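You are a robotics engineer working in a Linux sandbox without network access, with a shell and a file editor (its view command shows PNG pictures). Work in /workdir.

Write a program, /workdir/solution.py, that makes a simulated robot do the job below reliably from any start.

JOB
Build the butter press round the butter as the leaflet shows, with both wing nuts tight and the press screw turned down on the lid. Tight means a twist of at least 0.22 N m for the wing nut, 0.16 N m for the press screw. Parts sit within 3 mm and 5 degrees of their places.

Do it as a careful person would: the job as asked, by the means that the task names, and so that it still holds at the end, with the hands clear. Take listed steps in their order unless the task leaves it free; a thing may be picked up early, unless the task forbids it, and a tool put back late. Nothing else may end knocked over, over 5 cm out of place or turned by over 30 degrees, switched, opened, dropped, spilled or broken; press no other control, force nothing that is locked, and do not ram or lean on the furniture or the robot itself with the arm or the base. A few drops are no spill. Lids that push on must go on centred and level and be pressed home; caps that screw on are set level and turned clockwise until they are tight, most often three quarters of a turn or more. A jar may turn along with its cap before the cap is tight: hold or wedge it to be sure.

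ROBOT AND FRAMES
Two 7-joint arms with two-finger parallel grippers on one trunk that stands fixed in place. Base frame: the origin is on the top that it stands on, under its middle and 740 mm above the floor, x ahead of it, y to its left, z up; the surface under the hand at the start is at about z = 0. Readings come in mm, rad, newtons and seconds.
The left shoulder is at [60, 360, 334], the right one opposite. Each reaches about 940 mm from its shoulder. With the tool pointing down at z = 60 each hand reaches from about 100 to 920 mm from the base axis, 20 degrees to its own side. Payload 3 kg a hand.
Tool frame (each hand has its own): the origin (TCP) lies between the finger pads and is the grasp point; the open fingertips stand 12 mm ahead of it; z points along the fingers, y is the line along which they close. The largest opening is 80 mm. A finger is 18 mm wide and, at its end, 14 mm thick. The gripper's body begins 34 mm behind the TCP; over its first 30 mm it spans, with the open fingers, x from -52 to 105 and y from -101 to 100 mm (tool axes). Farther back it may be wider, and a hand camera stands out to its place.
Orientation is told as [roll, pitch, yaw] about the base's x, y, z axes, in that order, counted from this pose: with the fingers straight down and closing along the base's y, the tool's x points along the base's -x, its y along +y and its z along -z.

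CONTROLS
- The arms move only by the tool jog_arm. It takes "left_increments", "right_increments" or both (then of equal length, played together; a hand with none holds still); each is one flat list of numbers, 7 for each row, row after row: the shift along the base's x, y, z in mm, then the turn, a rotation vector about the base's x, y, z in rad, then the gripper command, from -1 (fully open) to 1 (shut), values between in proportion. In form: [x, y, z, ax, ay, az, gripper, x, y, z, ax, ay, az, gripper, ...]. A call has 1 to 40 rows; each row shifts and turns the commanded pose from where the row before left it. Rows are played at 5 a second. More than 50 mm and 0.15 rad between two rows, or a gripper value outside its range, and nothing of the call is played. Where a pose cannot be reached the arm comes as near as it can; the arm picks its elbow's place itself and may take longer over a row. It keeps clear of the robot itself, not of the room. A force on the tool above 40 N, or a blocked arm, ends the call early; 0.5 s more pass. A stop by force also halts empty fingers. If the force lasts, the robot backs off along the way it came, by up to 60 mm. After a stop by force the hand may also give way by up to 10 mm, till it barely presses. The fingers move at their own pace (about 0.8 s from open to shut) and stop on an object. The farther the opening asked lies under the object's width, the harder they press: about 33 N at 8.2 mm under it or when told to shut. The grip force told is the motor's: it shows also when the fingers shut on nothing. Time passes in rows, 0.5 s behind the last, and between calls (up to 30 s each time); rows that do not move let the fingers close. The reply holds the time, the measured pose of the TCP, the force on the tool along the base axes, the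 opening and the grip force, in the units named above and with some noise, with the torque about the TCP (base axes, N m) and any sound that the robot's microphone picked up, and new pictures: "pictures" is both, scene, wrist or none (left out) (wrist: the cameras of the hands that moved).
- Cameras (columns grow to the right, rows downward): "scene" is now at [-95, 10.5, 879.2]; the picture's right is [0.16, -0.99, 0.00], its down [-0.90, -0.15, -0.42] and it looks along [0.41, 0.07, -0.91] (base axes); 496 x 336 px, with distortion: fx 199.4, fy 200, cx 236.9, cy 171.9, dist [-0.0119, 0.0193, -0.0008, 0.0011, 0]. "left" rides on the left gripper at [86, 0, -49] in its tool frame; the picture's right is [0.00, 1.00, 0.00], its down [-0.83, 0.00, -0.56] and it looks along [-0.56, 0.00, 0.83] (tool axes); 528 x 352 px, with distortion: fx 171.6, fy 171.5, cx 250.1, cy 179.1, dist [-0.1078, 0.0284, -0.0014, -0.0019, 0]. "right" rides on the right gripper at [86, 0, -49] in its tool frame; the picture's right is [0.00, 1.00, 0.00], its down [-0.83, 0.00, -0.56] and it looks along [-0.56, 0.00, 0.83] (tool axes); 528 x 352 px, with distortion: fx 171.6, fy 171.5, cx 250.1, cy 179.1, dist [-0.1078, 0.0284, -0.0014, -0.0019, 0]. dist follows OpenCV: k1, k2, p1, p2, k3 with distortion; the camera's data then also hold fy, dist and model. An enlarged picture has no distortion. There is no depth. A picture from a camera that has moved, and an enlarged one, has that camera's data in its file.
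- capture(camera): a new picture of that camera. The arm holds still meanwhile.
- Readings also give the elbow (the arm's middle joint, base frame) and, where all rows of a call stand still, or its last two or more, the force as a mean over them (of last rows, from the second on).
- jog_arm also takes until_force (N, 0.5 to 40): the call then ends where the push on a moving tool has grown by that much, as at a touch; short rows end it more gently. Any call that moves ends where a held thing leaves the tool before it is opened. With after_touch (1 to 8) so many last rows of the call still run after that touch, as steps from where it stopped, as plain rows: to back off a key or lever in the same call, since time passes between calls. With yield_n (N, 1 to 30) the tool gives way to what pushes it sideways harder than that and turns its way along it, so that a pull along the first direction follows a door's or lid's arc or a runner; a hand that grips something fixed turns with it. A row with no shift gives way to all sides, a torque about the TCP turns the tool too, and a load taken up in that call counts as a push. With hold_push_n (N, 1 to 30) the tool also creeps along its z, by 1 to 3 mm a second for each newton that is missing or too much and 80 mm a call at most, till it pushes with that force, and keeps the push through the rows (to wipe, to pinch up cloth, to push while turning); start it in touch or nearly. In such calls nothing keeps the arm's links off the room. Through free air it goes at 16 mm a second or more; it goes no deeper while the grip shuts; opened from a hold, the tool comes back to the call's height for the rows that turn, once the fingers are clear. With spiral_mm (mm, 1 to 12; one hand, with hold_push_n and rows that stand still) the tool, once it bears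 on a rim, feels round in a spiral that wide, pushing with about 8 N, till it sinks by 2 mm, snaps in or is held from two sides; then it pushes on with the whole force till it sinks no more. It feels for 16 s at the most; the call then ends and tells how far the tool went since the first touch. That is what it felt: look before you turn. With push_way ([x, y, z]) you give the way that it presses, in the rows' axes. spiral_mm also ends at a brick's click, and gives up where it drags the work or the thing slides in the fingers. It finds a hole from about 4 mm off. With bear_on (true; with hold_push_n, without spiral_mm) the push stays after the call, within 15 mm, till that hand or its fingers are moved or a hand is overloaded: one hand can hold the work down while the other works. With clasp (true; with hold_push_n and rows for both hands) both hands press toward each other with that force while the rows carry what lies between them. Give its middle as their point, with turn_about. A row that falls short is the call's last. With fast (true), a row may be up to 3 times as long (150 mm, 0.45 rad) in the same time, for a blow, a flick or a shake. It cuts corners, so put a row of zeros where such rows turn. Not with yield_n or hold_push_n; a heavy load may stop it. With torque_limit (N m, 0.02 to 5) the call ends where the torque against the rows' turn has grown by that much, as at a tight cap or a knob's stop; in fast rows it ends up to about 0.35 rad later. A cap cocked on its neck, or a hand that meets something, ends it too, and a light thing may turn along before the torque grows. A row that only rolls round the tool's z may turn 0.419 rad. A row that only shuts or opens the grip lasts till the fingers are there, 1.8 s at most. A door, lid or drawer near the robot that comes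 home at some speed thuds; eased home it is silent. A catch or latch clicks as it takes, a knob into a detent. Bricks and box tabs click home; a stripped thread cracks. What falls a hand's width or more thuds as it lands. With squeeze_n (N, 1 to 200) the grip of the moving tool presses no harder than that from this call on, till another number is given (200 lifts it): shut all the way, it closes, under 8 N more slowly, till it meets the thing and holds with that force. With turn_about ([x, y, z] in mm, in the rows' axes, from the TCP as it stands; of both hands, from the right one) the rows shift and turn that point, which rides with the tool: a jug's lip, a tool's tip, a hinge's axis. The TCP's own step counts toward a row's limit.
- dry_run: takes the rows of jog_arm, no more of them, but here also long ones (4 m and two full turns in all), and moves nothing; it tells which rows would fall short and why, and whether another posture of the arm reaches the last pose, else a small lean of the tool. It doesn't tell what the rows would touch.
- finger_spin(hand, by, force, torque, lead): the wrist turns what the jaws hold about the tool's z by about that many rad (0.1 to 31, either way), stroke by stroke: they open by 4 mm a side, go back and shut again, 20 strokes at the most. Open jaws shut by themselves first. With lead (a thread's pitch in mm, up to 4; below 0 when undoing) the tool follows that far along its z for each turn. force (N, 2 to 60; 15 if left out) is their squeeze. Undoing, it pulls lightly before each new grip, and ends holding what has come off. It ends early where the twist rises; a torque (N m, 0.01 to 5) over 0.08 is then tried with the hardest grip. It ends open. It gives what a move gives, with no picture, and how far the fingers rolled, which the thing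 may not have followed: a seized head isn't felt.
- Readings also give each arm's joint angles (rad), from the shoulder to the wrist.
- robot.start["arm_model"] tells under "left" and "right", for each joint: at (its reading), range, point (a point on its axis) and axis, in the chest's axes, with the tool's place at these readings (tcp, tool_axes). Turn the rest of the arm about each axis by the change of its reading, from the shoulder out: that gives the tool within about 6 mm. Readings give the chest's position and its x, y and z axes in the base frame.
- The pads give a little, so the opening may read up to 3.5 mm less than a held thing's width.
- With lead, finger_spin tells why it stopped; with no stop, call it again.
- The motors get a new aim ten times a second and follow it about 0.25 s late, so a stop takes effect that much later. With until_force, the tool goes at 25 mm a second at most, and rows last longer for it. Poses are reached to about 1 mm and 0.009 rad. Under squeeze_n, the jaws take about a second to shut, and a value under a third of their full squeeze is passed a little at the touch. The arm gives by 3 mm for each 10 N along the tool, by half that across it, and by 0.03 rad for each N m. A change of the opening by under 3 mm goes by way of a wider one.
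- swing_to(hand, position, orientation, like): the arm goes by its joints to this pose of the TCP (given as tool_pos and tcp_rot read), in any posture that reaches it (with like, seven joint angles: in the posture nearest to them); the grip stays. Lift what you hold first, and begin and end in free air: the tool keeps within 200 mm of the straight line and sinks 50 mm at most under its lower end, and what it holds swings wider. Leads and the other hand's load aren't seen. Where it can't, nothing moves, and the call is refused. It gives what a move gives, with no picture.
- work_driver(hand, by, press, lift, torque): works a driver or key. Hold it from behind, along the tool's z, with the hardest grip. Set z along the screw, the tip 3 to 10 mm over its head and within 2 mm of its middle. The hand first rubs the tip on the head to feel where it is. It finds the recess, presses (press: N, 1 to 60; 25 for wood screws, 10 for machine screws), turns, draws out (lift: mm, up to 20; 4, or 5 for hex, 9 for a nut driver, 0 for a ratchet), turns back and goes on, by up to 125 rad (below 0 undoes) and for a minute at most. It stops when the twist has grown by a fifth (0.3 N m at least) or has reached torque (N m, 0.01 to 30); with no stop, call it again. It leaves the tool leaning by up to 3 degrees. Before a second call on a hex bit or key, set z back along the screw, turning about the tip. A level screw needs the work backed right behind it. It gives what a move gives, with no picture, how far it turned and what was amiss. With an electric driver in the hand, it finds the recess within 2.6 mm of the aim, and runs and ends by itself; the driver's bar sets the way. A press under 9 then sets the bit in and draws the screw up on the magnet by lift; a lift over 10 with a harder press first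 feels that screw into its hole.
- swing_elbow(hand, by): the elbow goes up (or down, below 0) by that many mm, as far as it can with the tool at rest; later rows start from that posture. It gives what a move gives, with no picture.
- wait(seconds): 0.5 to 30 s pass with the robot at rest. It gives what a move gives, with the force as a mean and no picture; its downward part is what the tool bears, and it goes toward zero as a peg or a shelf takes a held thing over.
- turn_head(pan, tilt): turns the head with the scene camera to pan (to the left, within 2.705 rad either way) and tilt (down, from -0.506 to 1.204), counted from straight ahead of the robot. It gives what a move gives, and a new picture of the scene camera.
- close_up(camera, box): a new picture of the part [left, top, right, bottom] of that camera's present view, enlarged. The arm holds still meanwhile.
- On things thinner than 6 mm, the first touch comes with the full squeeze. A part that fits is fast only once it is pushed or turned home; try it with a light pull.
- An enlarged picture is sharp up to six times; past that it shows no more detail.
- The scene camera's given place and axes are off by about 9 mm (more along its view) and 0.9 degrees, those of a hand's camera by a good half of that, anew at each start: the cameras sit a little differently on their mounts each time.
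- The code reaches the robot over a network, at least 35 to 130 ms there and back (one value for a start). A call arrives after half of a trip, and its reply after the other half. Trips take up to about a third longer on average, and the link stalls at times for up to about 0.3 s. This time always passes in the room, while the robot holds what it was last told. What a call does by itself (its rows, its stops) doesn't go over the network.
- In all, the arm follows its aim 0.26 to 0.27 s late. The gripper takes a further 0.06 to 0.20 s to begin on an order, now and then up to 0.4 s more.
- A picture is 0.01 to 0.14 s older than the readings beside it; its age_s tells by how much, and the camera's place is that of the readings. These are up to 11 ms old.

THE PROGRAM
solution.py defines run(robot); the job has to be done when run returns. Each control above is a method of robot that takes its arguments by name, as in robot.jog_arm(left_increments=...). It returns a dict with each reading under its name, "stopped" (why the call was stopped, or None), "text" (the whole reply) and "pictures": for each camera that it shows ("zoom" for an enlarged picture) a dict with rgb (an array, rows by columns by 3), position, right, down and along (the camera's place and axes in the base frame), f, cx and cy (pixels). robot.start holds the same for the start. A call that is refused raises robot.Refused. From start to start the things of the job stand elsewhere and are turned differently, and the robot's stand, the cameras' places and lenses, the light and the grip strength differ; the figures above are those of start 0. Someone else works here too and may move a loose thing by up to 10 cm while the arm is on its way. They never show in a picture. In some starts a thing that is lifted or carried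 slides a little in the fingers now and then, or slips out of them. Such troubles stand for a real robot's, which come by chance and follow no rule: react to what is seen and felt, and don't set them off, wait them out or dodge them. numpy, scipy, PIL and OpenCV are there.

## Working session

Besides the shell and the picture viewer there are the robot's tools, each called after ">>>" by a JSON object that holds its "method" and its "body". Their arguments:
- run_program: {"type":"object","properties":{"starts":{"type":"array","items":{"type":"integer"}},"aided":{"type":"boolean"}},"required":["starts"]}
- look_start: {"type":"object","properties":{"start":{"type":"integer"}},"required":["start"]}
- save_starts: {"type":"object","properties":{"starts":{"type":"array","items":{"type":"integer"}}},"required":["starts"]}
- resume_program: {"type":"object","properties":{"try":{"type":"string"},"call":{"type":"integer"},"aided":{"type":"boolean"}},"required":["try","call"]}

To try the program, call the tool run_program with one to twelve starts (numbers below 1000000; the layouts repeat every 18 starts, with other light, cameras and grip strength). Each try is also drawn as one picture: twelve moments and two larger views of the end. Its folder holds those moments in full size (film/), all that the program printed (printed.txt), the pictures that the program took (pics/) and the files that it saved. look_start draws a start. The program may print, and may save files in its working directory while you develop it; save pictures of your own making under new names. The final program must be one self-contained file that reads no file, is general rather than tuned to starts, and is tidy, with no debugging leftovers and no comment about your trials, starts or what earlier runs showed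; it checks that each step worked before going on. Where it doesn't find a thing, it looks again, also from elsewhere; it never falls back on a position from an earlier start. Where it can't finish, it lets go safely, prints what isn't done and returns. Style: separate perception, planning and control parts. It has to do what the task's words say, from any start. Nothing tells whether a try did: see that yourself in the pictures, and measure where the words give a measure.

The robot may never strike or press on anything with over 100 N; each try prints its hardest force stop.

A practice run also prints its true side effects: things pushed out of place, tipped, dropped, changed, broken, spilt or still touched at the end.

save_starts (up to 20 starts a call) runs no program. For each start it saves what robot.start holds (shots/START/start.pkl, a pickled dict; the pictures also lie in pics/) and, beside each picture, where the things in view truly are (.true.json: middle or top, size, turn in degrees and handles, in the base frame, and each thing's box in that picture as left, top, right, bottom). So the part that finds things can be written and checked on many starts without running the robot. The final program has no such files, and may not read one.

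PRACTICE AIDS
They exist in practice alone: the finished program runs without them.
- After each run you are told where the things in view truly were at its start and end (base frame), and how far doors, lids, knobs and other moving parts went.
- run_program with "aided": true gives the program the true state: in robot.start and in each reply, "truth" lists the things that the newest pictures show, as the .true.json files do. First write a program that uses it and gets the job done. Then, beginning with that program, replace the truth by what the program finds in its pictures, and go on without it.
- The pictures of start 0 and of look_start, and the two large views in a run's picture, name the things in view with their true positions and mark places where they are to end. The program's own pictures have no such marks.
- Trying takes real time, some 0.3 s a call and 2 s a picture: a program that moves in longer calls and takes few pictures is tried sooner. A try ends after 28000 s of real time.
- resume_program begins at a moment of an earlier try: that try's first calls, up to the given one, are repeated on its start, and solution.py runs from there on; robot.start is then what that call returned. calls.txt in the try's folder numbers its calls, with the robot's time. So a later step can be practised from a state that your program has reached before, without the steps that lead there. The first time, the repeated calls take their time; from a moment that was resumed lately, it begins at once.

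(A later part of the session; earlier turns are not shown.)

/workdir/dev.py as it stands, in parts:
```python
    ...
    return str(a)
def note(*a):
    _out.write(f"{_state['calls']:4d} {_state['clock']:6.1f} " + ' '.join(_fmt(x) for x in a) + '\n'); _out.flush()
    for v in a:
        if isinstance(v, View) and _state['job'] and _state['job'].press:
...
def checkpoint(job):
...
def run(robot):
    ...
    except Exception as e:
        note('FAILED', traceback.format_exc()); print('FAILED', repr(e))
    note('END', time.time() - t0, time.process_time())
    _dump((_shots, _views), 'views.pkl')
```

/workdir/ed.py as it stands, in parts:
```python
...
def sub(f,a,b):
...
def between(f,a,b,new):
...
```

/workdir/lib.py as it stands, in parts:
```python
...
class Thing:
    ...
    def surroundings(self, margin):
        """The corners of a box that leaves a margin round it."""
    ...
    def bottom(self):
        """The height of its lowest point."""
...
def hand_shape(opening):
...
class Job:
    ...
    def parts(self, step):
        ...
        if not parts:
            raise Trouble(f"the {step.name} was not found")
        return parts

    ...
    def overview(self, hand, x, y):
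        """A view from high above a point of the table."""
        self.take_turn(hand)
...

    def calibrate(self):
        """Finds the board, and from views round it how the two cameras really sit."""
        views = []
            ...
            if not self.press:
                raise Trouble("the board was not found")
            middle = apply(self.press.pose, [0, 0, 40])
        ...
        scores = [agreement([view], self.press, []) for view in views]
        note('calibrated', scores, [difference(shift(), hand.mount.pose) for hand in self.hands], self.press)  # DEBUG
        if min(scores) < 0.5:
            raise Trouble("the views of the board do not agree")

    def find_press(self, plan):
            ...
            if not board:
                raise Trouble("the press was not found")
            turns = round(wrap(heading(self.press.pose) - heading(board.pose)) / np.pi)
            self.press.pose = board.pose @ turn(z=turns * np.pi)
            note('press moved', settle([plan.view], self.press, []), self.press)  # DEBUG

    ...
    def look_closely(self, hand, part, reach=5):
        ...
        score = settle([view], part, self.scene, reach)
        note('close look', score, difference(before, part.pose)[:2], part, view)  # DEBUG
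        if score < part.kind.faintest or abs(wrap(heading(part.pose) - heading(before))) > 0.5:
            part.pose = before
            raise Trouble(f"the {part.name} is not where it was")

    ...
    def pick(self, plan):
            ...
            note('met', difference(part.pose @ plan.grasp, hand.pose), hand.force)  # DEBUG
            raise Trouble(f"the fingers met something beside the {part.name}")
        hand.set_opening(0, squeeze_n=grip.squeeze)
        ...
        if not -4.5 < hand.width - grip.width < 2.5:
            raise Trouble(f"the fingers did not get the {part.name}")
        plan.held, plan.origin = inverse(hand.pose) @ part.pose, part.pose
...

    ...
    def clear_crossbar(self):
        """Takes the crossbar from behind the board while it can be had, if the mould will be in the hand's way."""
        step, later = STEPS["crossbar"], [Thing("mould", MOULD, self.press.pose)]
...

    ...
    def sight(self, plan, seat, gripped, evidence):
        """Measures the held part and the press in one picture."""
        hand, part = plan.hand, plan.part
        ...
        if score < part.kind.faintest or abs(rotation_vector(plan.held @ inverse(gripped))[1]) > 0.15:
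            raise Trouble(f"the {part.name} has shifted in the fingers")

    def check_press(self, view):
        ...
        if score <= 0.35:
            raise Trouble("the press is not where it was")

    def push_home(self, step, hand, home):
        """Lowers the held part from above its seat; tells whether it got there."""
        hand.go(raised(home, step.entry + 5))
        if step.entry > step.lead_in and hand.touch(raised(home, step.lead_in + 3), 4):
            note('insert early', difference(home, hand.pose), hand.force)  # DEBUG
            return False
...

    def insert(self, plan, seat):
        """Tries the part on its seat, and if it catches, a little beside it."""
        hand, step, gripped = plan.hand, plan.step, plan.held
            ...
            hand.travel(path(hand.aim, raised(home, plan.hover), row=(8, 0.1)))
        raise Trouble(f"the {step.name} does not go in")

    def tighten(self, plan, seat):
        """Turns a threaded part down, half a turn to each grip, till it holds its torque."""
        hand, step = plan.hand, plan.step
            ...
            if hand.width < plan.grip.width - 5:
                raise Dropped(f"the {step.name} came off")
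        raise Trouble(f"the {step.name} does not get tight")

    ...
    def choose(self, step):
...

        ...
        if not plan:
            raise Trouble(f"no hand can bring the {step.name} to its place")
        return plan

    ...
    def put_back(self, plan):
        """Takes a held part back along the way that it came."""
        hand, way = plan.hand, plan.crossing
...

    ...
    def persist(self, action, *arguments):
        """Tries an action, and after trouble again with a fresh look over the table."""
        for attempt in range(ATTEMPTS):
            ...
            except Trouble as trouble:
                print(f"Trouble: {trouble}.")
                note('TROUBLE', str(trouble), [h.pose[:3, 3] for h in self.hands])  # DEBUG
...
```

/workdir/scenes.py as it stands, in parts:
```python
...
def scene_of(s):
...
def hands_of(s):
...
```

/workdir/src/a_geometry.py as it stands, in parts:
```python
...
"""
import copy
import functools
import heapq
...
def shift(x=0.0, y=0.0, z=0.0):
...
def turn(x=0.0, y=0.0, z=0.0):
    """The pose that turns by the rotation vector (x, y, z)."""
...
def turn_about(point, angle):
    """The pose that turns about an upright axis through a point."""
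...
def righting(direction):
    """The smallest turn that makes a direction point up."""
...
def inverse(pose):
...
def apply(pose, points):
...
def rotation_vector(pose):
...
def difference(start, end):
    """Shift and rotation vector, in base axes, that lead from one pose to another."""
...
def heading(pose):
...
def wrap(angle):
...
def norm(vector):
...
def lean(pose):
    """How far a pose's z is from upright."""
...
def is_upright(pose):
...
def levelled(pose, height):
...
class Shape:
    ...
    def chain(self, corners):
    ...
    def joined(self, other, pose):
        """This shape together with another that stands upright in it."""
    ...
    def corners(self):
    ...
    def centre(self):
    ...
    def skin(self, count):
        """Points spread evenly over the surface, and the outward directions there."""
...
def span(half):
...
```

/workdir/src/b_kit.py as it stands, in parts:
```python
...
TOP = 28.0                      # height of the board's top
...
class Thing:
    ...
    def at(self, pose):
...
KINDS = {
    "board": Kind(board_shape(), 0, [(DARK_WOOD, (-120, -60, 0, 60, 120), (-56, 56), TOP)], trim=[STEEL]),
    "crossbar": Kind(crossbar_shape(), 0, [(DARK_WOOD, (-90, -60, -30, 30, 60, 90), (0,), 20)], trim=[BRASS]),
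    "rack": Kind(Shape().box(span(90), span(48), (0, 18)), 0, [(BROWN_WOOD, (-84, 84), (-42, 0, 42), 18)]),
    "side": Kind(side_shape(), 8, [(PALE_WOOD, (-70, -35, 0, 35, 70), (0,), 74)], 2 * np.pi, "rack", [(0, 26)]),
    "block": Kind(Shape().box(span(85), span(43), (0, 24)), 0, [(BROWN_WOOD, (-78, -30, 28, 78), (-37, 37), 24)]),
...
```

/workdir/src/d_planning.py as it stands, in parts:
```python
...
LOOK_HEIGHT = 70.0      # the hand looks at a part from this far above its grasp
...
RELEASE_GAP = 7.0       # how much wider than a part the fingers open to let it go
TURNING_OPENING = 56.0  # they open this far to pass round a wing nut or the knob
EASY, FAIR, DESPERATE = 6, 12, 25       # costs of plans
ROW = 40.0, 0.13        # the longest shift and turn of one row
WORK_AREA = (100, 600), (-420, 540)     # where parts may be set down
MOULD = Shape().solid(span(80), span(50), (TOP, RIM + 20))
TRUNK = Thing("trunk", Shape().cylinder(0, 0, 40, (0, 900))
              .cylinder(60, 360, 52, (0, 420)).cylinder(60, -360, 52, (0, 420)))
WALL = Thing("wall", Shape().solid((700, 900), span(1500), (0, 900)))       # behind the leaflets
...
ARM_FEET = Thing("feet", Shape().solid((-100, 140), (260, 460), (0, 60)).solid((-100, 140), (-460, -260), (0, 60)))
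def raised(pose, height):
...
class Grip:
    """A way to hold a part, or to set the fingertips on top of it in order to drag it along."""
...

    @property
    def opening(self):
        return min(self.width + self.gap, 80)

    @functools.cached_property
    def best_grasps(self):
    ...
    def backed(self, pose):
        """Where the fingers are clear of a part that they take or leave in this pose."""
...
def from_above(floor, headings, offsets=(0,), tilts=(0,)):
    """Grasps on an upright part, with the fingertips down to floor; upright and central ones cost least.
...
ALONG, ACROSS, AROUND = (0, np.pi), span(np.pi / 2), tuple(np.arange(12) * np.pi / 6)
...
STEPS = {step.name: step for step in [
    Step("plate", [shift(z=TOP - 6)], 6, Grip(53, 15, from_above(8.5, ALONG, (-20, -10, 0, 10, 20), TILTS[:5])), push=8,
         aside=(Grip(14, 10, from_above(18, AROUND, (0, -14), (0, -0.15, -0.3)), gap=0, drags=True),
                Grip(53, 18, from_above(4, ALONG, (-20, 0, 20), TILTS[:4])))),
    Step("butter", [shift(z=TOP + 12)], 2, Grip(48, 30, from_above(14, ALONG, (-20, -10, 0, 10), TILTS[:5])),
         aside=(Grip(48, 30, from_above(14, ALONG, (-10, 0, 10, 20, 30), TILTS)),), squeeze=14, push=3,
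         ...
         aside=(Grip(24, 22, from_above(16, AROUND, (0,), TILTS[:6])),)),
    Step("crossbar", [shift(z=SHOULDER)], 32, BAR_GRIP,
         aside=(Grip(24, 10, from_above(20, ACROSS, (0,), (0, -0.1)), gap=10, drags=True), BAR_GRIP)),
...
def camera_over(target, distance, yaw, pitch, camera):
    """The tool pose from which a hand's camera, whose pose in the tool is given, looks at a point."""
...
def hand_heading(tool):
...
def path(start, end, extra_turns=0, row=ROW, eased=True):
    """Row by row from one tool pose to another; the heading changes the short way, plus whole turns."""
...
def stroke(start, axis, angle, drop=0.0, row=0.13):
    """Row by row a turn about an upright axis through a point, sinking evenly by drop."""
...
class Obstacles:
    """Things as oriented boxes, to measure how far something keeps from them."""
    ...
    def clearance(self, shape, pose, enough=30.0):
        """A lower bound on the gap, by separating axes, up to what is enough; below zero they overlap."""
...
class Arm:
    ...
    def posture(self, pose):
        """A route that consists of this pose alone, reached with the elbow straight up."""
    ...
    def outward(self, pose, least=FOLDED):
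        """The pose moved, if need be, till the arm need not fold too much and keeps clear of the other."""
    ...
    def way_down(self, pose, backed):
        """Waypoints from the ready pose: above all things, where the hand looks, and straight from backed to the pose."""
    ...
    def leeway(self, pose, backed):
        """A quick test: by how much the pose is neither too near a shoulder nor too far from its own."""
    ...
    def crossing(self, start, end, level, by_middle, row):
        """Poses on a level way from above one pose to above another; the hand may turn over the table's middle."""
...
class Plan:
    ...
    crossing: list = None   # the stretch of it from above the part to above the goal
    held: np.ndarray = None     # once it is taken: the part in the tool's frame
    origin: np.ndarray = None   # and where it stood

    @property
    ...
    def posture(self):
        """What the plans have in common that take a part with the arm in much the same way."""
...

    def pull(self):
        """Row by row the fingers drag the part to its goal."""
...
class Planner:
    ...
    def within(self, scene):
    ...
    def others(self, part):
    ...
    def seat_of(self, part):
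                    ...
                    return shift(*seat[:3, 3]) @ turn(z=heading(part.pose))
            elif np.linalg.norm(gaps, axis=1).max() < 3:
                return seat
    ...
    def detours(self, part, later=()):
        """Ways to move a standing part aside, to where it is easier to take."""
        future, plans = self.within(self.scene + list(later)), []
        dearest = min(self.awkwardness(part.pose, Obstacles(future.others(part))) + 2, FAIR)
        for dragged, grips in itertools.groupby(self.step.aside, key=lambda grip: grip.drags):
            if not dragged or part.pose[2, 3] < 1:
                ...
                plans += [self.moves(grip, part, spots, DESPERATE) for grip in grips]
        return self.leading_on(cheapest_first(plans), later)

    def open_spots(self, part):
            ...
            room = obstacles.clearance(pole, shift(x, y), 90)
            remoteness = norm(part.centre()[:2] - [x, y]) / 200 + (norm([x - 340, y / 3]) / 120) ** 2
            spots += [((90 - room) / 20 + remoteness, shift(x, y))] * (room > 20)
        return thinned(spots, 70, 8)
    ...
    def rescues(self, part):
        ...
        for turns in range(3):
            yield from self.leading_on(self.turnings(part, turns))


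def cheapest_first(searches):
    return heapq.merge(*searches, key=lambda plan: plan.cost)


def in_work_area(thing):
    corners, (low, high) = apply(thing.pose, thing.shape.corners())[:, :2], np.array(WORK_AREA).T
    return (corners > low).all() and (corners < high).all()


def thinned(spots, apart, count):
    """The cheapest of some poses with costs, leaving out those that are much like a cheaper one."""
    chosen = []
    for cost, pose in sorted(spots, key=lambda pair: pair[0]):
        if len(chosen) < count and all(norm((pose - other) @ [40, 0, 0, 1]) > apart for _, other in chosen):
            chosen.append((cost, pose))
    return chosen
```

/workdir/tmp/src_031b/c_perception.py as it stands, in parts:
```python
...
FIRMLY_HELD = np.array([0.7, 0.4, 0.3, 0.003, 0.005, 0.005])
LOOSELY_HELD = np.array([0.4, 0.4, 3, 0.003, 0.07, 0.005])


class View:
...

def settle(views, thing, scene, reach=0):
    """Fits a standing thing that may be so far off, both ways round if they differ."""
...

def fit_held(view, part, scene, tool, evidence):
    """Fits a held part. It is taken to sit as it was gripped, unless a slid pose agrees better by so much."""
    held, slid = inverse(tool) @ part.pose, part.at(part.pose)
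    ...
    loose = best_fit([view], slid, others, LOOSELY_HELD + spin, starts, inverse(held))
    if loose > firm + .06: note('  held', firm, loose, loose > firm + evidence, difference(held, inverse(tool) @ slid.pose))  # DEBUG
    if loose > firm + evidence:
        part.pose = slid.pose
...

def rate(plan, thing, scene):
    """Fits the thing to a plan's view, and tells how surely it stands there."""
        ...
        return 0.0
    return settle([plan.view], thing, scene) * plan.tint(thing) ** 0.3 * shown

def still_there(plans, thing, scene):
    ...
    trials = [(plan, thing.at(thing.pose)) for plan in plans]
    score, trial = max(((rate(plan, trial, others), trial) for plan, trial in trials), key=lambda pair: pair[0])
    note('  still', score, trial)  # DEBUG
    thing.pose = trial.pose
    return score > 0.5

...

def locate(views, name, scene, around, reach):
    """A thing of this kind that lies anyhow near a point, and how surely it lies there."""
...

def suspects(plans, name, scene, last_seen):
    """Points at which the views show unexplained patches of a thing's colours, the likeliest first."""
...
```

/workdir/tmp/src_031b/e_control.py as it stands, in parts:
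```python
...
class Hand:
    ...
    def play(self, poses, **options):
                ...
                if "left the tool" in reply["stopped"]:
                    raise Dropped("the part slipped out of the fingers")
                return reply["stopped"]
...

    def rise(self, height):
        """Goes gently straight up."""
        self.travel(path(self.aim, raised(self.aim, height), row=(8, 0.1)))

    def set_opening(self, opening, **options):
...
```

```bash
cd /workdir && cat > tmp/ed1.py <<'E'
from ed import *
P='src/c_perception.py'
between(P,'def settle(','def fit_held(','''def settle(views, thing, scene, reach=0, both_ways=True):
    """Fits a resting thing that may be so far off; a standing one both ways round if they differ."""
    pivot = shift(*thing.shape.centre()) @ inverse(righting(thing.pose[2, :3]))
    period, steps = thing.kind.period if is_upright(thing.pose) else np.pi, np.arange(-reach, reach + 1, 5)
    starts = [thing.pose @ pivot @ shift(x, y) @ turn(z=yaw) @ inverse(pivot) for x in steps for y in steps
              for yaw in ([0, np.pi] if both_ways and period > np.pi else [0])]
    return best_fit(views, thing, scene, ON_TABLE * [1, 1, 1, 1, 1, period > 0], starts, pivot)


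''')
sub(P,'def rate(plan, thing, scene):','def rate(plan, thing, scene, both_ways=True):')
sub(P,'return settle([plan.view], thing, scene) * plan','return settle([plan.view], thing, scene, 0, both_ways) * plan')
sub(P,'''    score, trial = max(((rate(plan, trial, others), trial) for plan, trial in trials), key=lambda pair: pair[0])
    note('  still', score, trial)  # DEBUG
    thing.pose = trial.pose
    return score > 0.5''','''    score, trial = max(((rate(plan, trial, others, False), trial) for plan, trial in trials), key=lambda pair: pair[0])
    if score < .6: note('  still', score, trial)  # DEBUG
    if score > 0.5:
        thing.pose = trial.pose
    return score > 0.5''')
between(P,'def locate(','def suspects(','''def buried(thing, scene):
    """The greatest share of a thing that lies within one of the others."""
    points, normals = thing.shape.skin(60)
    points = apply(thing.pose, points - 2 * normals)
    return max(other.shape.holds(apply(inverse(other.pose), points)).mean() for other in scene)


def tidied(thing):
    """A round thing turned till its y is level, and one that nearly stands stood quite upright."""
    up = thing.pose[2, :3]
    if up[2] > NEARLY_UPRIGHT:
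        x, y, height = thing.centre() - thing.shape.centre()
        height = min(0, thing.kind.foot, height, key=lambda level: 2.5 if level == height else abs(level - height))
        return thing.at(shift(x, y, height) @ turn(z=heading(thing.pose)))
    return thing if thing.kind.period else thing.at(thing.pose @ turn(z=np.arctan2(up[1], up[0])))


def locate(views, name, scene, around, hints):
    """A thing of this kind that lies anyhow near a point, or None. The hints are poses that it may well have."""
    def rating(thing):
        return support(views, thing, scene) + 0.15 * silhouettes.score(thing) - max(buried(thing, scene) - 0.45, 0)

    def refine(poses):
        trials = [Thing(name, kind.shape, pose, kind) for pose in poses]
        for trial in trials:
            fit(views, [trial], {trial: ANYHOW}, scene, 5, shift(*kind.shape.centre()))
        note('refine', [(rating(t), t) for t in trials])  # DEBUG
        return max(trials, key=lambda trial: rating(trial) + 0.02 * (trial.pose[2, 2] > NEARLY_UPRIGHT))

    kind = KINDS[name]
    silhouettes = Silhouettes(views, kind, scene)
    best = refine(silhouettes.search(around, 65)[:12] + [pose for pose in hints if norm(pose[:2, 3] - around[:2]) < 110])
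    best = refine([best.pose @ flip for flip in look_alikes(kind)])
    note('locate', rating(best), agreement(views, best, scene), best, best.pose[2, :3], *views)  # DEBUG
    return tidied(best) if rating(best) > 0.085 and agreement(views, best, scene) > 0.4 else None


''')
sub(P,'LOOSELY_HELD = np.array([0.4, 0.4, 3, 0.003, 0.07, 0.005])\n','LOOSELY_HELD = np.array([0.4, 0.4, 3, 0.003, 0.07, 0.005])\nNEARLY_UPRIGHT = np.cos(0.1)\n')
D='src/d_planning.py'
sub(D,'''            elif np.linalg.norm(gaps, axis=1).max() < 3:''','''            elif np.linalg.norm(gaps, axis=1).max() < 2.2:''')
sub(D,'''        """Ways to move a standing part aside, to where it is easier to take."""
        future, plans''','''        """Ways to move a standing part aside, to where it is easier to take."""
        if not is_upright(part.pose):
            return
        future, plans''')
sub(D,'''        return self.leading_on(cheapest_first(plans), later)
''','''        yield from self.leading_on(cheapest_first(plans), later)

    def parkings(self, plan):
        """Ways to set a held part down on the table, where it can be taken anew."""
        part = plan.part.at(plan.hand.aim @ inverse(plan.grasp))
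        planner = self.within(self.others(plan.part) + [part])
        planner.hands = [plan.hand]
        spots = planner.handy_spots(part) if self.step.aside and not self.rests else []
        return planner.moves(replace(plan.grip, grasps=[(0, plan.grasp)], depth=1), part, spots, DESPERATE)
''')
sub(D,'''            yield from self.leading_on(self.turnings(part, turns))
''','''            yield from self.leading_on(self.turnings(part, turns))

    def tugs(self, part):
        """Ways to set the fingertips on a part that no grip can take, and to drag it toward the open."""
        itself, obstacles, grasps, goals = Obstacles([part]), Obstacles(self.others(part)), [], []
        points, normals = part.shape.skin(200)
        tops = apply(part.pose, points[normals @ part.pose[2, :3] > 0.7])[:20]
        for top, (cost, tool) in itertools.product(tops, from_above(0, AROUND[::2], (0,), (0, -0.25, 0.3, 0.6))):
            tools = (shift(*top) @ raised(tool, height) for height in range(0, 10, 2))
            clear = (tool for tool in tools if itself.clearance(hand_shape(0), tool) > -1)
            grasps += [(cost + norm((top - part.centre())[:2]) / 20, inverse(part.pose) @ tool)
                       for tool in itertools.islice(clear, 1)]
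        for way, length in itertools.product(np.arange(16) * np.pi / 8, (35, 60, 90)):
            goal = shift(length * np.cos(way), length * np.sin(way)) @ part.pose
            room = obstacles.clearance(part.shape, goal, 50)
            goals += [((50 - room) / 8 + remoteness(part.at(goal).centre()) + length / 90, goal)] * (room > 3)
        yield from self.moves(Grip(0, 12, grasps, gap=0, drags=True), part, goals, 2 * DESPERATE)

    def searches(self, parts, patient):
        """The searches for the next move in the order of their merit; a stray part is dealt with first."""
        parts = [part for part in parts if is_stray(part)] or parts
        yield self.fittings(parts, FAIR)
        yield from (self.detours(part) for part in parts if patient)
        yield self.fittings(parts, DESPERATE)
        yield from map(self.rescues, parts)
        yield from map(self.tugs, parts)
''')
sub(D,'''            remoteness = norm(part.centre()[:2] - [x, y]) / 200 + (norm([x - 340, y / 3]) / 120) ** 2
            spots += [((90 - room) / 20 + remoteness, shift(x, y))] * (room > 20)''','''            cost = (90 - room) / 20 + norm(part.centre()[:2] - [x, y]) / 200 + remoteness([x, y])
            spots += [(cost, shift(x, y))] * (room > 20)''')
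sub(D,'''def in_work_area(thing):''','''def is_stray(part):
    """Whether a part has fallen over, or stands on something other than the table or its holder."""
    return not is_upright(part.pose) or part.pose[2, 3] > part.kind.foot + 2


def remoteness(point):
    """What it costs that a point is far from where the hands work best."""
    return (norm([point[0] - 340, point[1] / 3]) / 120) ** 2


def in_work_area(thing):''')
C='src/e_control.py'
sub(C,'''    def rise(self, height):
        """Goes gently straight up."""
        self.travel(path(self.aim, raised(self.aim, height), row=(8, 0.1)))
''','''    def ease(self, pose):
        """Goes gently and straight to a pose."""
        self.travel(path(self.aim, pose, row=(8, 0.1)))
''')
E
./py tmp/ed1.py
cat > src/f_job.py <<'E'


# ======================================================================================
# The job
# ======================================================================================

MOUNT_PLAY = np.array([5, 5, 10, 0.012, 0.012, 0.012])      # how far a camera may sit from its stated pose
PRESS_PLAY = np.array([3, 3, 0.3, 0.002, 0.002, 0.03])
SEATED_PLAY = np.array([3, 3, 3, 0.05, 0.05, 0.05])
MIDDLE = 336, 60                                            # of the table
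VANTAGES = (0, 0), (-80, 50), (60, -50), (-80, -70)         # shifts of the views over it, for a second look
# The distances, headings and pitches from which a hand may look at a lost part.
INSPECTION = [(430, 0, 0.596)] + [(460, yaw, 0.03) for yaw in (1.2, -1.2, 0, 2.2, -2.2, 0.6, -0.6)]
# Where, beside its seat, a part that catches is tried.
SEARCH = [(0, 0), (0, 0), (1.2, 0), (-1.2, 0), (0, 1.2), (0, -1.2), (1.3, 1.3), (-1.3, -1.3), (1.3, -1.3), (-1.3, 1.3),
          (2.4, 0), (-2.4, 0)]


class Workplace:
    """Keeps track of the things on the table, and takes the hands' cameras to where they see them."""

    def __init__(self, robot):
        self.hands = self.left, self.right = Hand(robot, "left"), Hand(robot, "right")
        self.press = None       # the board with all that is built on it
        self.built = []         # those parts, in the board's frame
        self.things = []        # all else on the table
        self.lost = {}          # the parts that may lie anyhow, and the poses in which they were last seen
        self.open_seats = {name: list(step.seats) for name, step in STEPS.items()}

    @property
    def scene(self):
        return [self.press, TRUNK, WALL] + self.things

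    @property
    def pieces(self):
        """The press as separate things."""
        board = Thing("board", KINDS["board"].shape, self.press.pose, KINDS["board"])
        return [board] + [part.at(self.press.pose @ part.pose) for part in self.built]

    def parts(self, step):
        parts = [thing for thing in self.things if thing.name == step.name]
        if not parts:
            raise Trouble(f"the {step.name} was not found")
        return parts

    def missing(self, name, found):
        return len(self.open_seats.get(name, [name])) - sum(thing.name == name for thing in found)

    def lose(self, part):
        self.things = [thing for thing in self.things if thing is not part]
        self.lost[part.name] = part.pose

    def book(self, part, seat):
        """Counts a part as built in."""
        self.things.remove(part)
        self.built.append(part.at(seat))
        self.press.shape = self.press.shape.joined(part.shape, seat)
        seats = self.open_seats[part.name]
        del seats[int(np.argmin([norm((other - seat)[:3, 3]) for other in seats]))]

    def take_turn(self, hand):
        for other in self.hands:
            if other is not hand:
                other.retire()

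    def overview(self, hand, x, y):
        """A view from high above a point of the table."""
        self.take_turn(hand)
        hand.swing(camera_over(np.array([x + 64, y, 0]), 440, 0, 0.596, hand.camera))
        hand.set_opening(80)
        return hand.look([(x + a, y + b, 0) for a in span(240) for b in span(340)])

    def inspect(self, point, radius):
        """Up to three views of a point's surroundings, from far apart."""
        hand, views = self.left if point[1] > 40 else self.right, []
        self.take_turn(hand)
        for distance, yaw, pitch in INSPECTION:
            pose = camera_over(point, distance, hand.sign * yaw, pitch, hand.camera)
            wanted = len(views) < 3 and all(norm((pose @ hand.camera)[:3, 3] - view.eye) > 200 for view in views)
            if wanted and hand.arm.leeway(pose, pose) > 0 and hand.arm.posture(pose).room > 0 and hand.swing(pose):
                hand.set_opening(80)
                views.append(hand.look(point + list(itertools.product(span(radius), span(radius), (-20, 40)))))
        return views

    def calibrate(self):
        """Finds the board, and from views round it how the two cameras really sit."""
        views, self.press = [], None
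        for hand in self.hands:
            hand.mount.pose = shift()
            if hand.pose[0, 3] > 0:
                hand.go(hand.front)
        for hand in self.hands:
            views.append(self.overview(hand, *MIDDLE))
            self.press = self.press or detect([PlanView(views[-1])], "board", [], least=0.3)
            if not self.press:
                raise Trouble("the board was not found")
            middle = apply(self.press.pose, [0, 0, 40])
            for yaw, pitch in (-1.4, 0.45), (0.3, 0.05):
                hand.go(camera_over(middle, 300, hand.sign * yaw, pitch, hand.camera))
                views.append(hand.look(apply(self.press.pose, self.press.shape.corners())))
        loose = {self.press: ON_TABLE, self.left.mount: MOUNT_PLAY, self.right.mount: MOUNT_PLAY}
        fit(views, [self.press], loose, [self.press], 12)
        scores = [agreement([view], self.press, []) for view in views]
        note('calibrated', scores, [difference(shift(), hand.mount.pose) for hand in self.hands], self.press)  # DEBUG
        if min(scores) < 0.5:
            raise Trouble("the views of the board do not agree")

    def find_press(self, plan):
        if settle([plan.view], self.press, self.scene) < 0.5:
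            board = detect([plan], "board", [], least=0.25)
            if not board:
                raise Trouble("the press was not found")
            turns = round(wrap(heading(self.press.pose) - heading(board.pose)) / np.pi)
            self.press.pose = board.pose @ turn(z=turns * np.pi)
            note('press moved', settle([plan.view], self.press, []), self.press)  # DEBUG

    def check_press(self, view):
        before = self.press.pose
        fit([view], [self.press], {self.press: PRESS_PLAY}, self.scene)
        score = agreement([view], self.press, self.scene)
        if score < .6: note('  press', score, view, self.press)  # DEBUG
        self.press.pose = levelled(self.press.pose, 0) if score > 0.35 else before
        if score <= 0.35:
            raise Trouble("the press is not where it was")

    def search(self, plans, name, found):
        """Looks closely wherever a missing part may lie, till it is seen; else None."""
        scene, standing, last = self.pieces + found[1:], detect(plans, name, found), self.lost.get(name, shift(*MIDDLE))
        hints = [last] + [self.press.pose @ seat for seat in self.open_seats[name]] + ([standing.pose] if standing else [])
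        points = [pose[:3, 3] for pose in hints[-1:] if standing] + suspects(plans, name, scene, last[:3, 3])[:4]
        seen = []
        for x, y, _ in points + [last[:3, 3]]:
            on_press = (np.abs(apply(inverse(self.press.pose), [x, y, 0])[:2]) < (130, 70)).all()
            point = np.array([x, y, 75 if on_press else 20])
            if all(norm(point - other) > 35 for other in seen):
                seen.append(point)
                views = self.inspect(point, np.ptp(KINDS[name].shape.corners(), axis=0).max() / 2 + 50)
                part = len(views) > 1 and locate(views, name, scene, point, hints)
                if part:
                    return part
        return None

    def take_stock(self, x, y):
        """Lists anew all that is on the table, from views over and beside a point."""
        plans = [PlanView(self.overview(hand, x, y + aside))
                 for hand, aside in ((self.right, 0), (self.right, -300), (self.left, 300))]
        self.find_press(plans[0])
        found, moved = [self.press] + [leaflet for plan in plans for leaflet in plan.leaflets()], {}
        for thing in [thing for thing in self.things if thing.kind]:
            if not is_upright(thing.pose):
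                self.lose(thing)
            elif still_there(plans, thing, self.scene):
                found.append(thing)
            else:
                moved[thing.name] = thing.pose
        for name in list(KINDS)[1:]:
            for _ in range(0 if name in self.lost else self.missing(name, found)):
                thing = detect(plans, name, found)
                note('found' if not self.things else 'refound', name, thing)  # DEBUG
                found += [thing] if thing else []
        self.lost = {**moved, **self.lost}
        for name in STEPS:
            for _ in range(self.missing(name, found)):
                found += filter(None, [self.search(plans, name, found)])
        self.lost = {name: pose for name, pose in self.lost.items() if name in STEPS and self.missing(name, found)}
        self.things = found[1:] + [box for plan in plans for box in plan.clutter(found + [ARM_FEET])]

    def survey(self):
        """Looks over the table, and while a part is missing, again from elsewhere."""
        for vantage in VANTAGES:
            self.take_stock(*np.add(MIDDLE, vantage))
            if not any(self.missing(name, self.things) for name in STEPS):
                return

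    def look_closely(self, hand, part, reach=5):
        view, before = hand.look(part.surroundings(15 + reach)), part.pose
        score = settle([view], part, self.scene, reach)
        note('close look', score, difference(before, part.pose)[:2], part, view)  # DEBUG
        if score < part.kind.faintest - 0.1 * is_stray(part):
            part.pose = before
            raise Trouble(f"the {part.name} is not where it was")
        if norm(difference(before, part.pose)[3:]) > 0.5:
            raise Trouble(f"the {part.name} is turned")


class Job(Workplace):
    """Works through the leaflet."""

    def __init__(self, robot):
        super().__init__(robot)
        self.plan = None        # the plan that is being carried out
        self.blocked = set()    # the postures that the robot did not reach

    def planner(self, step):
        return Planner(step, self.open_seats[step.name], self.hands, self.scene)

    # ---- Taking and carrying ----

    def get_ready(self, searches):
        """The first plan that the robot finds within its reach, with the hand swung to its beginning; or None."""
        for plans in searches:
            refused = set()
            for plan in (plan for plan in plans if plan.posture not in refused | self.blocked):
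                self.take_turn(plan.hand)
                if plan.hand.swing(plan.route.poses[0]) and plan.hand.can_follow(plan.route):
                    note('plan', plan.part.name, plan.hand.side, 'pinch' * plan.grip.slants + ('fit' if plan.step else 'drag' if plan.grip.drags else 'carry'), plan.cost, plan.grasp[:3, 3], lean(plan.part.pose @ plan.grasp), plan.route.room, plan.goal[:2, 3], plan.goal[2, :3] if plan.grip.slants else '')  # DEBUG
                    self.plan = plan
                    return plan
                refused.add(plan.posture)
                note('  no', plan.part.name, plan.hand.side, plan.cost, plan.grasp[:3, 3], lean(plan.grasp), plan.route.room)  # DEBUG
                if len(refused) > 5:
                    break
        return None

    def approach(self, plan):
        """Brings the open fingers near the part, after a close look at it."""
        hand, part, grip = plan.hand, plan.part, plan.grip
        hand.opening = grip.opening
        hand.go_by(*hand.arm.way_down(part.pose @ plan.grasp, grip.backed(part.pose @ plan.grasp))[:2])
        self.look_closely(hand, part)
        hand.go_by(grip.backed(part.pose @ plan.grasp))
        plan.origin = part.pose

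    def take(self, plan):
        hand, part = plan.hand, plan.part
        self.approach(plan)
        if hand.touch(part.pose @ plan.grasp, 5) and norm((hand.pose - part.pose @ plan.grasp)[:3, 3]) > 2.5:
            note('met', difference(part.pose @ plan.grasp, hand.pose), hand.force)  # DEBUG
            raise Trouble(f"the fingers met something beside the {part.name}")
        hand.set_opening(0, squeeze_n=STEPS[part.name].squeeze)
        note('gripped', hand.width, difference(hand.pose, part.pose @ plan.grasp)[:3])  # DEBUG
        if not -4.5 < hand.width - plan.grip.width < 2.5:
            raise Trouble(f"the fingers did not get the {part.name}")
        plan.held = inverse(hand.pose) @ part.pose
        plan.held[1, 3] = inverse(plan.grasp)[1, 3]

    def carry(self, plan):
        """Lifts the held part, and brings it over its goal."""
        hand = plan.hand
        hand.ease(raised(hand.aim, plan.grip.depth))
        hand.travel(path(hand.aim, plan.crossing[0]) + plan.crossing[1:])
        if not plan.holds:
            raise Dropped("the part slipped out of the fingers")

    def release(self, plan, opening=0):
        hand, plan.held = plan.hand, None
        hand.set_opening(max(opening, hand.width + RELEASE_GAP, plan.grip.width + RELEASE_GAP))
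        hand.ease(plan.grip.backed(hand.aim))
        hand.go_by(hand.arm.outward(raised(hand.aim, 40)))

    def set_down(self, plan, goal, height):
        """Lowers the held part from so high above a goal till it rests, and lets it go."""
        plan.hand.go(raised(goal @ inverse(plan.held), height))
        plan.hand.touch(raised(goal @ inverse(plan.held), -8), 4, row=2.5)
        note('set down', difference(goal, plan.hand.pose @ plan.held))  # DEBUG
        plan.part.pose = goal
        self.release(plan)

    def drag(self, plan):
        """Sets the fingertips on the part, or round a boss on it, and slides it over the mat."""
        hand, part, grip = plan.hand, plan.part, plan.grip
        self.approach(plan)
        if not hand.touch(raised(part.pose @ plan.grasp, -8), 2, row=2):
            raise Trouble(f"the {part.name} is not where it was")
        if grip.gap:
            hand.set_opening(grip.width - 3)
        held = inverse(hand.pose) @ part.pose
        hand.bear(path(hand.aim, plan.goal @ inverse(held), row=(5, 0.04), eased=False), 5)
        note('dragged', difference(plan.goal, hand.pose @ held), hand.force, hand.width)  # DEBUG
        part.pose = shift(*(hand.pose @ held - plan.goal)[:2, 3]) @ plan.goal
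        hand.set_opening(grip.opening)
        hand.ease(grip.backed(hand.aim))
        hand.go_by(hand.arm.outward(raised(hand.aim, LOOK_HEIGHT - grip.depth)))

    def move_aside(self, plan):
        """Drags, carries or turns a part to where it is easier to take, and sees how it has come to rest."""
        if plan.grip.drags:
            self.drag(plan)
        else:
            self.take(plan)
            self.carry(plan)
            self.set_down(plan, plan.goal, plan.hover)
        if plan.grip in STEPS[plan.part.name].aside:
            self.look_closely(plan.hand, plan.part, reach=10)
            self.plan = None
        else:
            self.lose(plan.part)
            self.plan = None
            self.survey()

    def clear_crossbar(self):
        """Takes the crossbar from behind the board while it can be had, if the mould will be in the hand's way."""
        step, later = STEPS["crossbar"], [Thing("mould", MOULD, self.press.pose)]
        for _ in range(4):
            planner, bar = self.planner(step), self.parts(step)[0]
            if not is_stray(bar) and next(planner.within(self.scene + later).fittings([bar], EASY), None):
                return
            plan = self.get_ready([planner.detours(bar, later), planner.detours(bar)]
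                                  + [planner.rescues(bar), planner.tugs(bar)] * is_stray(bar))
            if not plan:
                return
            self.move_aside(plan)

    # ---- Fitting ----

    def sight(self, plan, seat, gripped, margin):
        """Measures the held part and the press in one picture."""
        hand, part = plan.hand, plan.part
        part.pose = hand.pose @ gripped
        view = hand.look(np.vstack([part.surroundings(8), part.at(self.press.pose @ seat).surroundings(8),
                                    apply(self.press.pose, [(x, y, TOP) for x in span(80) for y in span(45)])]))
        before = self.press.pose  # DEBUG
        self.check_press(view)
        score = fit_held(view, part, self.scene, hand.pose, margin)
        note('sight', score, difference(before, self.press.pose)[:2], difference(gripped, inverse(hand.pose) @ part.pose), view, part)  # DEBUG
        plan.held = inverse(hand.pose) @ part.pose
        slide = plan.held @ inverse(gripped)
        slid = abs(slide[2, 3]) + 40 * abs(rotation_vector(slide)[1])
        if score < part.kind.faintest or slid > (2 if plan.step.edge_on else 11):
            raise Trouble(f"the {part.name} has shifted in the fingers")

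    def push_home(self, step, hand, home):
        """Lowers the held part from above its seat; tells whether it got there."""
        hand.go(raised(home, step.entry + 5))
        if step.entry > step.lead_in and hand.touch(raised(home, step.lead_in + 3), 4):
            note('insert early', difference(home, hand.pose), hand.force)  # DEBUG
            return False
        if not hand.touch(raised(home, step.lead_in - 5), step.push, row=1.5):
            hand.touch(raised(home, -6), step.push, row=3)
        if step.thread + 1.2 < (hand.pose - home)[2, 3] < step.lead_in - 1:
            hand.touch(raised(home, -6), 1.5 * step.push, row=1.5)
        note('insert', difference(home, hand.pose), hand.force, hand.torque)  # DEBUG
        return (hand.pose - home)[2, 3] < step.thread + 1.8

    def insert(self, plan, seat):
        """Tries the part on its seat, and if it catches, a little beside it."""
        hand, step, gripped = plan.hand, plan.step, plan.held
        for offset, margin in zip(SEARCH, itertools.cycle([0.11, 0.04])):
            self.sight(plan, seat, gripped, margin)
            home = self.press.pose @ shift(*offset) @ seat @ inverse(plan.held)
            if self.push_home(step, hand, home):
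                plan.part.pose = raised(self.press.pose @ seat, (hand.pose - home)[2, 3])
                return
            hand.ease(raised(home, plan.hover))
        raise Trouble(f"the {step.name} does not go in")

    def tighten(self, plan, seat):
        """Turns a threaded part down, half a turn to each grip, till it holds its torque."""
        hand, step, part, plan.held = plan.hand, plan.step, plan.part, None     # its thread bears it now
        home = self.press.pose @ seat
        axis, gap = home[:3, 3], (part.pose - home)[2, 3]
        for _ in range(int(2 * (step.thread + 5) / step.pitch) + 4):
            start, brisk = hand.pose, lean(hand.aim) < 0.02 and gap > 1 + step.pitch
            tight = hand.twist(axis, step.pitch / 2 + 0.4, step.torque, 0.3 if brisk else 0.1)
            gap += (hand.pose - start)[2, 3]
            part.pose = raised(home, gap) @ turn(z=hand_heading(hand.pose) - hand_heading(start))
            note('turn', tight, gap, hand.force, hand.torque[2], hand.width)  # DEBUG
            if tight:
                return
            hand.set_opening(TURNING_OPENING)
            end = turn_about(axis, -np.pi) @ raised(home @ plan.grasp, max(gap, 1))
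            hand.travel(path(hand.aim, end) + stroke(end, axis, np.pi, row=0.4))
            hand.set_opening(0)
            if hand.width < plan.grip.width - 5:
                raise Dropped(f"the {step.name} came off")
        raise Trouble(f"the {step.name} does not get tight")

    def verify(self, hand, part, seat):
        view = hand.look(self.press.surroundings(0))
        self.check_press(view)
        part.pose = self.press.pose @ seat
        fit([view], [part], {part: SEATED_PLAY}, self.scene)
        score, error = agreement([view], part, self.scene), difference(self.press.pose @ seat, part.pose)
        note('verify', score, error, view, part, self.press)  # DEBUG
        if score < part.kind.faintest - 0.1 or norm(error[:2]) > 3 or abs(error[2]) > 5:
            raise Trouble(f"the {part.name} is not seen in its place")

    def build_in(self, plan, set_on):
        """Brings a part to its seat, unless it is set on already, and tightens it if it has a thread."""
        step, part, seat = plan.step, plan.part, inverse(self.press.pose) @ plan.goal
        self.take(plan)
        if not set_on:
            self.carry(plan)
            self.insert(plan, seat)
        if plan.grip.slants:        # a slanting hand cannot turn it
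            self.release(plan)
        else:
            if step.thread:
                self.tighten(plan, seat)
                seat = shift(*seat[:3, 3]) @ turn(z=heading(part.pose) - heading(self.press.pose))
            self.release(plan, TURNING_OPENING if step.thread else 0)
            self.verify(plan.hand, part, seat)
            self.book(part, seat)
        self.plan = None

    def fit_part(self, step):
        """Fits the next part of a step. One that has fallen over or is hard to take is first stood up or moved."""
        count = len(self.built)
        for moves in range(8):
            planner, parts = self.planner(step), self.parts(step)
            seated = [part for part in parts if planner.seat_of(part) is not None]
            if seated and not step.thread:
                self.book(seated[0], inverse(self.press.pose) @ planner.seat_of(seated[0]))
            else:
                plan = self.get_ready(planner.searches(parts, patient=moves < 3))
                if not plan:
                    raise Trouble(f"no hand can bring the {step.name} to its place")
                self.build_in(plan, plan.part in seated) if plan.step else self.move_aside(plan)
            if len(self.built) > count:
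                return
        raise Trouble(f"the {step.name} stays hard to take")

    # ---- After trouble ----

    def park(self, plan):
        """Sets a held part down on a free spot."""
        parking = next(self.planner(STEPS[plan.part.name]).parkings(plan), None)
        if not parking:
            raise Trouble("there is no free spot")
        note('park', parking.cost, parking.goal[:2, 3])  # DEBUG
        plan.hand.travel(path(plan.hand.aim, parking.crossing[0]) + parking.crossing[1:])
        self.set_down(plan, parking.goal, parking.hover)

    def put_back(self, plan):
        """Takes a held part back along the way that it came."""
        hand, way = plan.hand, plan.crossing
        nearest = int(np.argmin([norm(difference(hand.aim, pose) * [1, 1, 0.3, 100, 100, 100]) for pose in way]))
        hand.ease(raised(hand.aim, max((way[nearest] - hand.aim)[2, 3], 1)))
        hand.travel(path(hand.aim, way[nearest]) + way[nearest::-1])
        self.set_down(plan, plan.origin, plan.grip.depth)

    def lower(self, plan):
        """Sets a held part down on whatever is under it."""
        plan.hand.touch(raised(plan.hand.aim, -plan.part.at(plan.hand.aim @ plan.held).bottom() - 5), 4)
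        plan.part.pose = plan.hand.pose @ plan.held
        self.release(plan)

    def back_off(self, doubtful):
        """Sets a held part down and frees the fingers. A part that was touched, or is doubtful, counts as lost."""
        plan, self.plan = self.plan, None
        if not plan:
            return
        for way_out in [self.park] * (plan.posture not in self.blocked) + [self.put_back, self.lower]:
            if plan.holds:
                with contextlib.suppress(Trouble):
                    way_out(plan)
        hand = plan.hand
        if plan.held is not None:
            plan.part.pose = hand.pose @ plan.held
        if doubtful or plan.origin is not None:
            self.lose(plan.part)
        if hand.opening < hand.width + 2:
            hand.set_opening(hand.width + RELEASE_GAP)
        hand.play(path(hand.aim, plan.grip.backed(hand.aim), row=(8, 0.1)))

    def persist(self, action, *arguments):
        """Tries an action, and after trouble again with a fresh look over the table."""
        troubles = []
        while True:
            try:
                if troubles and self.things:
                    self.back_off(doubtful=len(troubles) > 1)
                    self.survey()
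                return action(*arguments)
            except Trouble as trouble:
                print(f"Trouble: {trouble}.")
                note('TROUBLE', str(trouble), [h.pose[:3, 3] for h in self.hands if h.pose[0, 3] > 0])  # DEBUG
                troubles.append(str(trouble))
                if isinstance(trouble, Blocked) and self.plan:
                    self.blocked.add(self.plan.posture)
                if troubles.count(troubles[-1]) > 4 or len(troubles) > 12:
                    raise

    # ---- From start to end ----

    def work(self):
        if not self.things:
            self.persist(self.calibrate)
            self.persist(self.survey)
        for step in STEPS.values():
            if step.name == "butter" and self.open_seats["butter"]:
                self.persist(self.clear_crossbar)
            while self.open_seats[step.name]:
                checkpoint(self)  # DEBUG
                self.persist(self.fit_part, step)

    def leave(self):
        """Lets go of all, and takes the hands away."""
        with contextlib.suppress(Trouble):
            self.back_off(doubtful=False)
        for hand in self.hands:
            with contextlib.suppress(Trouble):
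                hand.retire()


def run(robot):
    job = Job(robot)
    try:
        job.work()
        print("The press is built, and the nuts and the screw are tight.")
    except (Trouble, robot.Refused) as trouble:
        left = ", ".join(name for name, seats in job.open_seats.items() for _ in seats)
        print(f"Not finished, because {trouble}. Not fitted: {left}.")
    job.leave()
E
cat > tmp/ed2.py <<'E'
from ed import *
sub('src/a_geometry.py','import copy\n','import contextlib\nimport copy\n')
sub('src/d_planning.py','''    held: np.ndarray = None     # once it is taken: the part in the tool's frame
    origin: np.ndarray = None   # and where it stood
''','''    origin: np.ndarray = None   # once the fingers have come near: where the part stood
    held: np.ndarray = None     # while it is taken: the part in the tool's frame
''')
sub('src/d_planning.py','''    def pull(self):''','''    @property
    def holds(self):
        return self.held is not None and self.hand.width > self.grip.width - 5

    def pull(self):''')
sub('src/c_perception.py','def fit_held(view, part, scene, tool, evidence):','def fit_held(view, part, scene, tool, margin):')
sub('src/c_perception.py','unless a slid pose agrees better by so much."""','unless a slid pose agrees better by a margin."""')
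sub('src/c_perception.py','loose > firm + evidence, difference','loose > firm + margin, difference')
sub('src/c_perception.py','    if loose > firm + evidence:','    if loose > firm + margin:')
sub('dev.py','''        note('FAILED', traceback.format_exc()); print('FAILED', repr(e))
''','''        note('FAILED', traceback.format_exc()); print('FAILED', repr(e))
    job.leave()
''')
sub('dev.py','''def note(*a):
''','''def note(*a):
    if a[0] in ('refine',): return
''')
E
./py tmp/ed2.py
cat > t2.py <<'E'
from scenes import *
import sys
np.set_printoptions(precision=0,suppress=True,linewidth=200)
def show(tag,p,t0):
    print(f'  {tag} {p.part.name} {p.part.pose[:2,3]}->{p.goal[:2,3]} {p.hand.side[0]} c{p.cost:.1f} off{np.hypot(*p.grasp[:2,3]):.0f} tilt{lean(p.grasp):.2f} w{p.grip.width} room{p.route.room:.2f} n{len(p.route.poses)} {time.time()-t0:.0f}s',flush=True)
first=lambda S: next(itertools.chain.from_iterable(S),None)
for s in map(int,sys.argv[1:]):
    scene=scene_of(s); hands=hands_of(s); B=scene[0]; print('start',s); T0=time.time()
    for n,step in STEPS.items():
        if n=='butter':
            bs=STEPS['crossbar']; bar=[t for t in scene if t.name=='crossbar'][0]; later=[Thing('mould',MOULD,B.pose)]
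            for _ in range(3):
                t0=time.time(); P=Planner(bs,bs.seats,hands,scene)
                if next(P.within(scene+later).fittings([bar],EASY),None): break
                p=first([P.detours(bar,later),P.detours(bar)])
                if not p: print('  NO PARK'); break
                show('drag' if p.grip.drags else 'CARRY',p,t0); bar.pose=p.goal
        seats=list(step.seats); tries=0
        while seats:
            t0=time.time(); parts=[t for t in scene if t.name==n]; P=Planner(step,seats,hands,scene)
            p=first(P.searches(parts,tries<3))
            if p and not p.step and tries<5:
                tries+=1; show('PINCH' if p.grip.slants else 'drag' if p.grip.drags else 'CARRY',p,t0); p.part.pose=p.goal; continue
            if not p: print('  NONE',n,[t.pose[:2,3] for t in parts],int(time.time()-t0)); part,goal=parts[0],B.pose@seats[0]
            else:
                part,goal=p.part,p.goal
                if p.cost>7 or time.time()-t0>8: show('fit',p,t0)
            scene.remove(part); B.shape=B.shape.joined(part.shape,inverse(B.pose)@goal)
            seats.pop(int(np.argmin([norm((B.pose@x-goal)[:3,3]) for x in seats])))
    print('  total',int(time.time()-T0))
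E
./allplan
```

```text
0: | drag plate [258 298]->[285 298] r c2.1 room0.76 8s | drag crossbar [463 74]->[445 20] l c3.3 room0.78 5s | fit butter [237 472]->[291 64] l c8.5 tilt0.45 room0.00 1s | fit clamp [169 -180]->[303 133] l c11.6 off35 tilt0.60 room0.69 0s | CARRY nut [167 -255]->[300 115] r c2.0 tilt0.75 room0.12 3s | total 21
1: | drag crossbar [496 72]->[451 90] l c0.2 room0.81 7s | total 12
2: | fit plate [270 290]->[278 52] r c7.5 off10 tilt0.15 room0.60 2s | CARRY butter [241 462]->[278 27] l c7.5 off10 tilt0.85 room0.05 2s | CARRY nut [186 -235]->[277 104] r c2.1 tilt0.75 room0.16 5s | CARRY nut [328 -360]->[277 104] r c0.1 tilt0.30 room0.18 14s | total 27
3: | drag crossbar [493 60]->[439 69] l c0.3 room0.85 11s | CARRY crossbar [439 69]->[148 108] r c4.2 room0.83 6s | CARRY nut [249 -316]->[320 32] l c1.2 room0.74 2s | total 24
4: | drag plate [203 275]->[221 248] r c3.6 off14 tilt0.15 room0.96 8s | CARRY crossbar [469 56]->[316 276] r c12.4 off45 tilt0.25 room0.78 7s | total 23
5: | drag crossbar [462 98]->[444 179] l c1.1 room0.72 7s | CARRY nut [215 -337]->[296 99] r c6.4 tilt0.85 room0.06 3s | total 18
6: | fit plate [275 315]->[309 47] r c8.5 off10 tilt0.15 room0.26 3s | drag crossbar [462 57]->[426 30] l c0.3 room0.88 12s | CARRY crossbar [426 30]->[148 84] r c3.9 room0.79 11s | CARRY clamp [273 -125]->[268 -156] l c11.4 off40 tilt0.45 room0.91 8s | total 39
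7: | drag plate [157 219]->[157 156] r c3.4 tilt0.30 room0.69 7s | drag crossbar [475 35]->[457 134] l c12.2 room0.81 6s | CARRY butter [230 475]->[338 8] l c3.6 tilt0.60 room0.07 2s | CARRY nut [245 -358]->[338 -19] r c2.5 tilt0.85 room0.39 0s | total 22
8: | CARRY crossbar [476 -2]->[148 84] r c12.4 off75 tilt0.25 room1.04 7s | fit nut [244 -320]->[336 181] l c10.4 room0.19 0s | CARRY nut [144 -248]->[324 21] r c2.4 tilt0.85 room0.15 1s | total 14
9: | fit plate [269 327]->[328 64] r c8.7 off20 room0.37 0s | drag crossbar [477 -3]->[459 -30] r c8.4 room0.74 6s | total 13
10: | drag crossbar [473 9]->[455 -36] l c4.2 room0.64 6s | CARRY nut [187 -265]->[322 111] r c4.0 tilt0.75 room0.14 2s | fit nut [234 -273]->[300 -47] l c9.6 room0.92 0s | total 14
11: | drag plate [162 231]->[162 186] r c3.7 off14 tilt0.15 room0.80 9s | drag crossbar [464 110]->[446 146] l c1.5 room0.79 7s | CARRY butter [245 459]->[313 13] l c5.6 off10 tilt0.85 room0.13 2s | fit nut [271 -340]->[308 146] l c8.1 room0.18 0s | CARRY nut [211 -275]->[314 -14] r c2.0 tilt0.75 room0.16 4s | total 29
12: | drag plate [215 288]->[278 324] r c4.5 tilt0.30 room0.85 7s | CARRY butter [239 474]->[265 43] l c5.6 off10 tilt0.85 room0.14 3s | CARRY nut [157 -242]->[284 117] r c2.5 tilt0.85 room0.12 4s | CARRY nut [340 -354]->[284 117] r c-0.4 tilt0.15 room0.12 14s | total 36
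13: | drag crossbar [492 35]->[456 -28] l c2.5 room0.93 11s | CARRY crossbar [456 -28]->[172 60] r c4.0 room0.76 5s | fit nut [260 -325]->[346 187] l c9.4 room0.22 0s | CARRY nut [203 -238]->[340 27] r c2.1 tilt0.75 room0.19 3s | total 24
14: | drag plate [179 279]->[278 261] r c13.0 off14 room0.97 7s | drag crossbar [470 -11]->[434 43] r c0.7 room0.85 12s | CARRY crossbar [434 43]->[364 228] l c2.1 room0.19 6s | fit clamp [298 -132]->[324 -17] r c9.5 off35 tilt0.60 room0.16 0s | CARRY nut [167 -223]->[284 99] r c2.2 tilt0.75 room0.20 2s | total 35
15: | drag plate [193 299]->[238 272] r c6.2 off14 tilt0.30 room0.79 8s | CARRY butter [298 456]->[293 70] l c4.9 off30 tilt0.30 room0.09 1s | CARRY nut [150 -245]->[296 -7] r c3.1 tilt0.85 room0.13 3s | CARRY nut [259 -333]->[296 -7] r c2.1 tilt0.75 room0.39 0s | total 16
16: | drag plate [242 287]->[179 215] r c4.6 room0.92 13s | drag crossbar [456 20]->[438 92] l c3.9 room0.68 6s | CARRY nut [156 -231]->[261 96] r c2.6 tilt0.75 room0.13 4s | total 32
17: | drag plate [194 291]->[176 201] r c7.1 off14 tilt0.15 room0.93 7s | CARRY crossbar [442 110]->[244 -108] l c5.9 room0.78 6s | fit clamp [184 -178]->[334 18] r c7.7 off15 tilt0.60 room0.00 1s | CARRY nut [222 -329]->[334 37] r c3.2 tilt0.75 room0.15 3s | total 25Traceback (most recent call last):
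  File "/workdir/tmp/ed2.py", line 17, in <module>
    sub('dev.py','''        note('FAILED', traceback.format_exc()); print('FAILED', repr(e))
    ~~~^^^^^^^^^^^^^^^^^^^^^^^^^^^^^^^^^^^^^^^^^^^^^^^^^^^^^^^^^^^^^^^^^^^^^^^^^^^^^^^^^^^^^
    ''','''        note('FAILED', traceback.format_exc()); print('FAILED', repr(e))
    ^^^^^^^^^^^^^^^^^^^^^^^^^^^^^^^^^^^^^^^^^^^^^^^^^^^^^^^^^^^^^^^^^^^^^^^^^^^^^^^
        job.leave()
        ^^^^^^^^^^^
    ''')
    ^^^^
  File "/workdir/ed.py", line 3, in sub
    f=_f(f); s=open(f).read(); assert s.count(a)==1,(f,a[:60],s.count(a)); open(f,'w').write(s.replace(a,b))
               ~~~~^^^
FileNotFoundError: [Errno 2] No such file or directory: '/workdir/src/dev.py'
```

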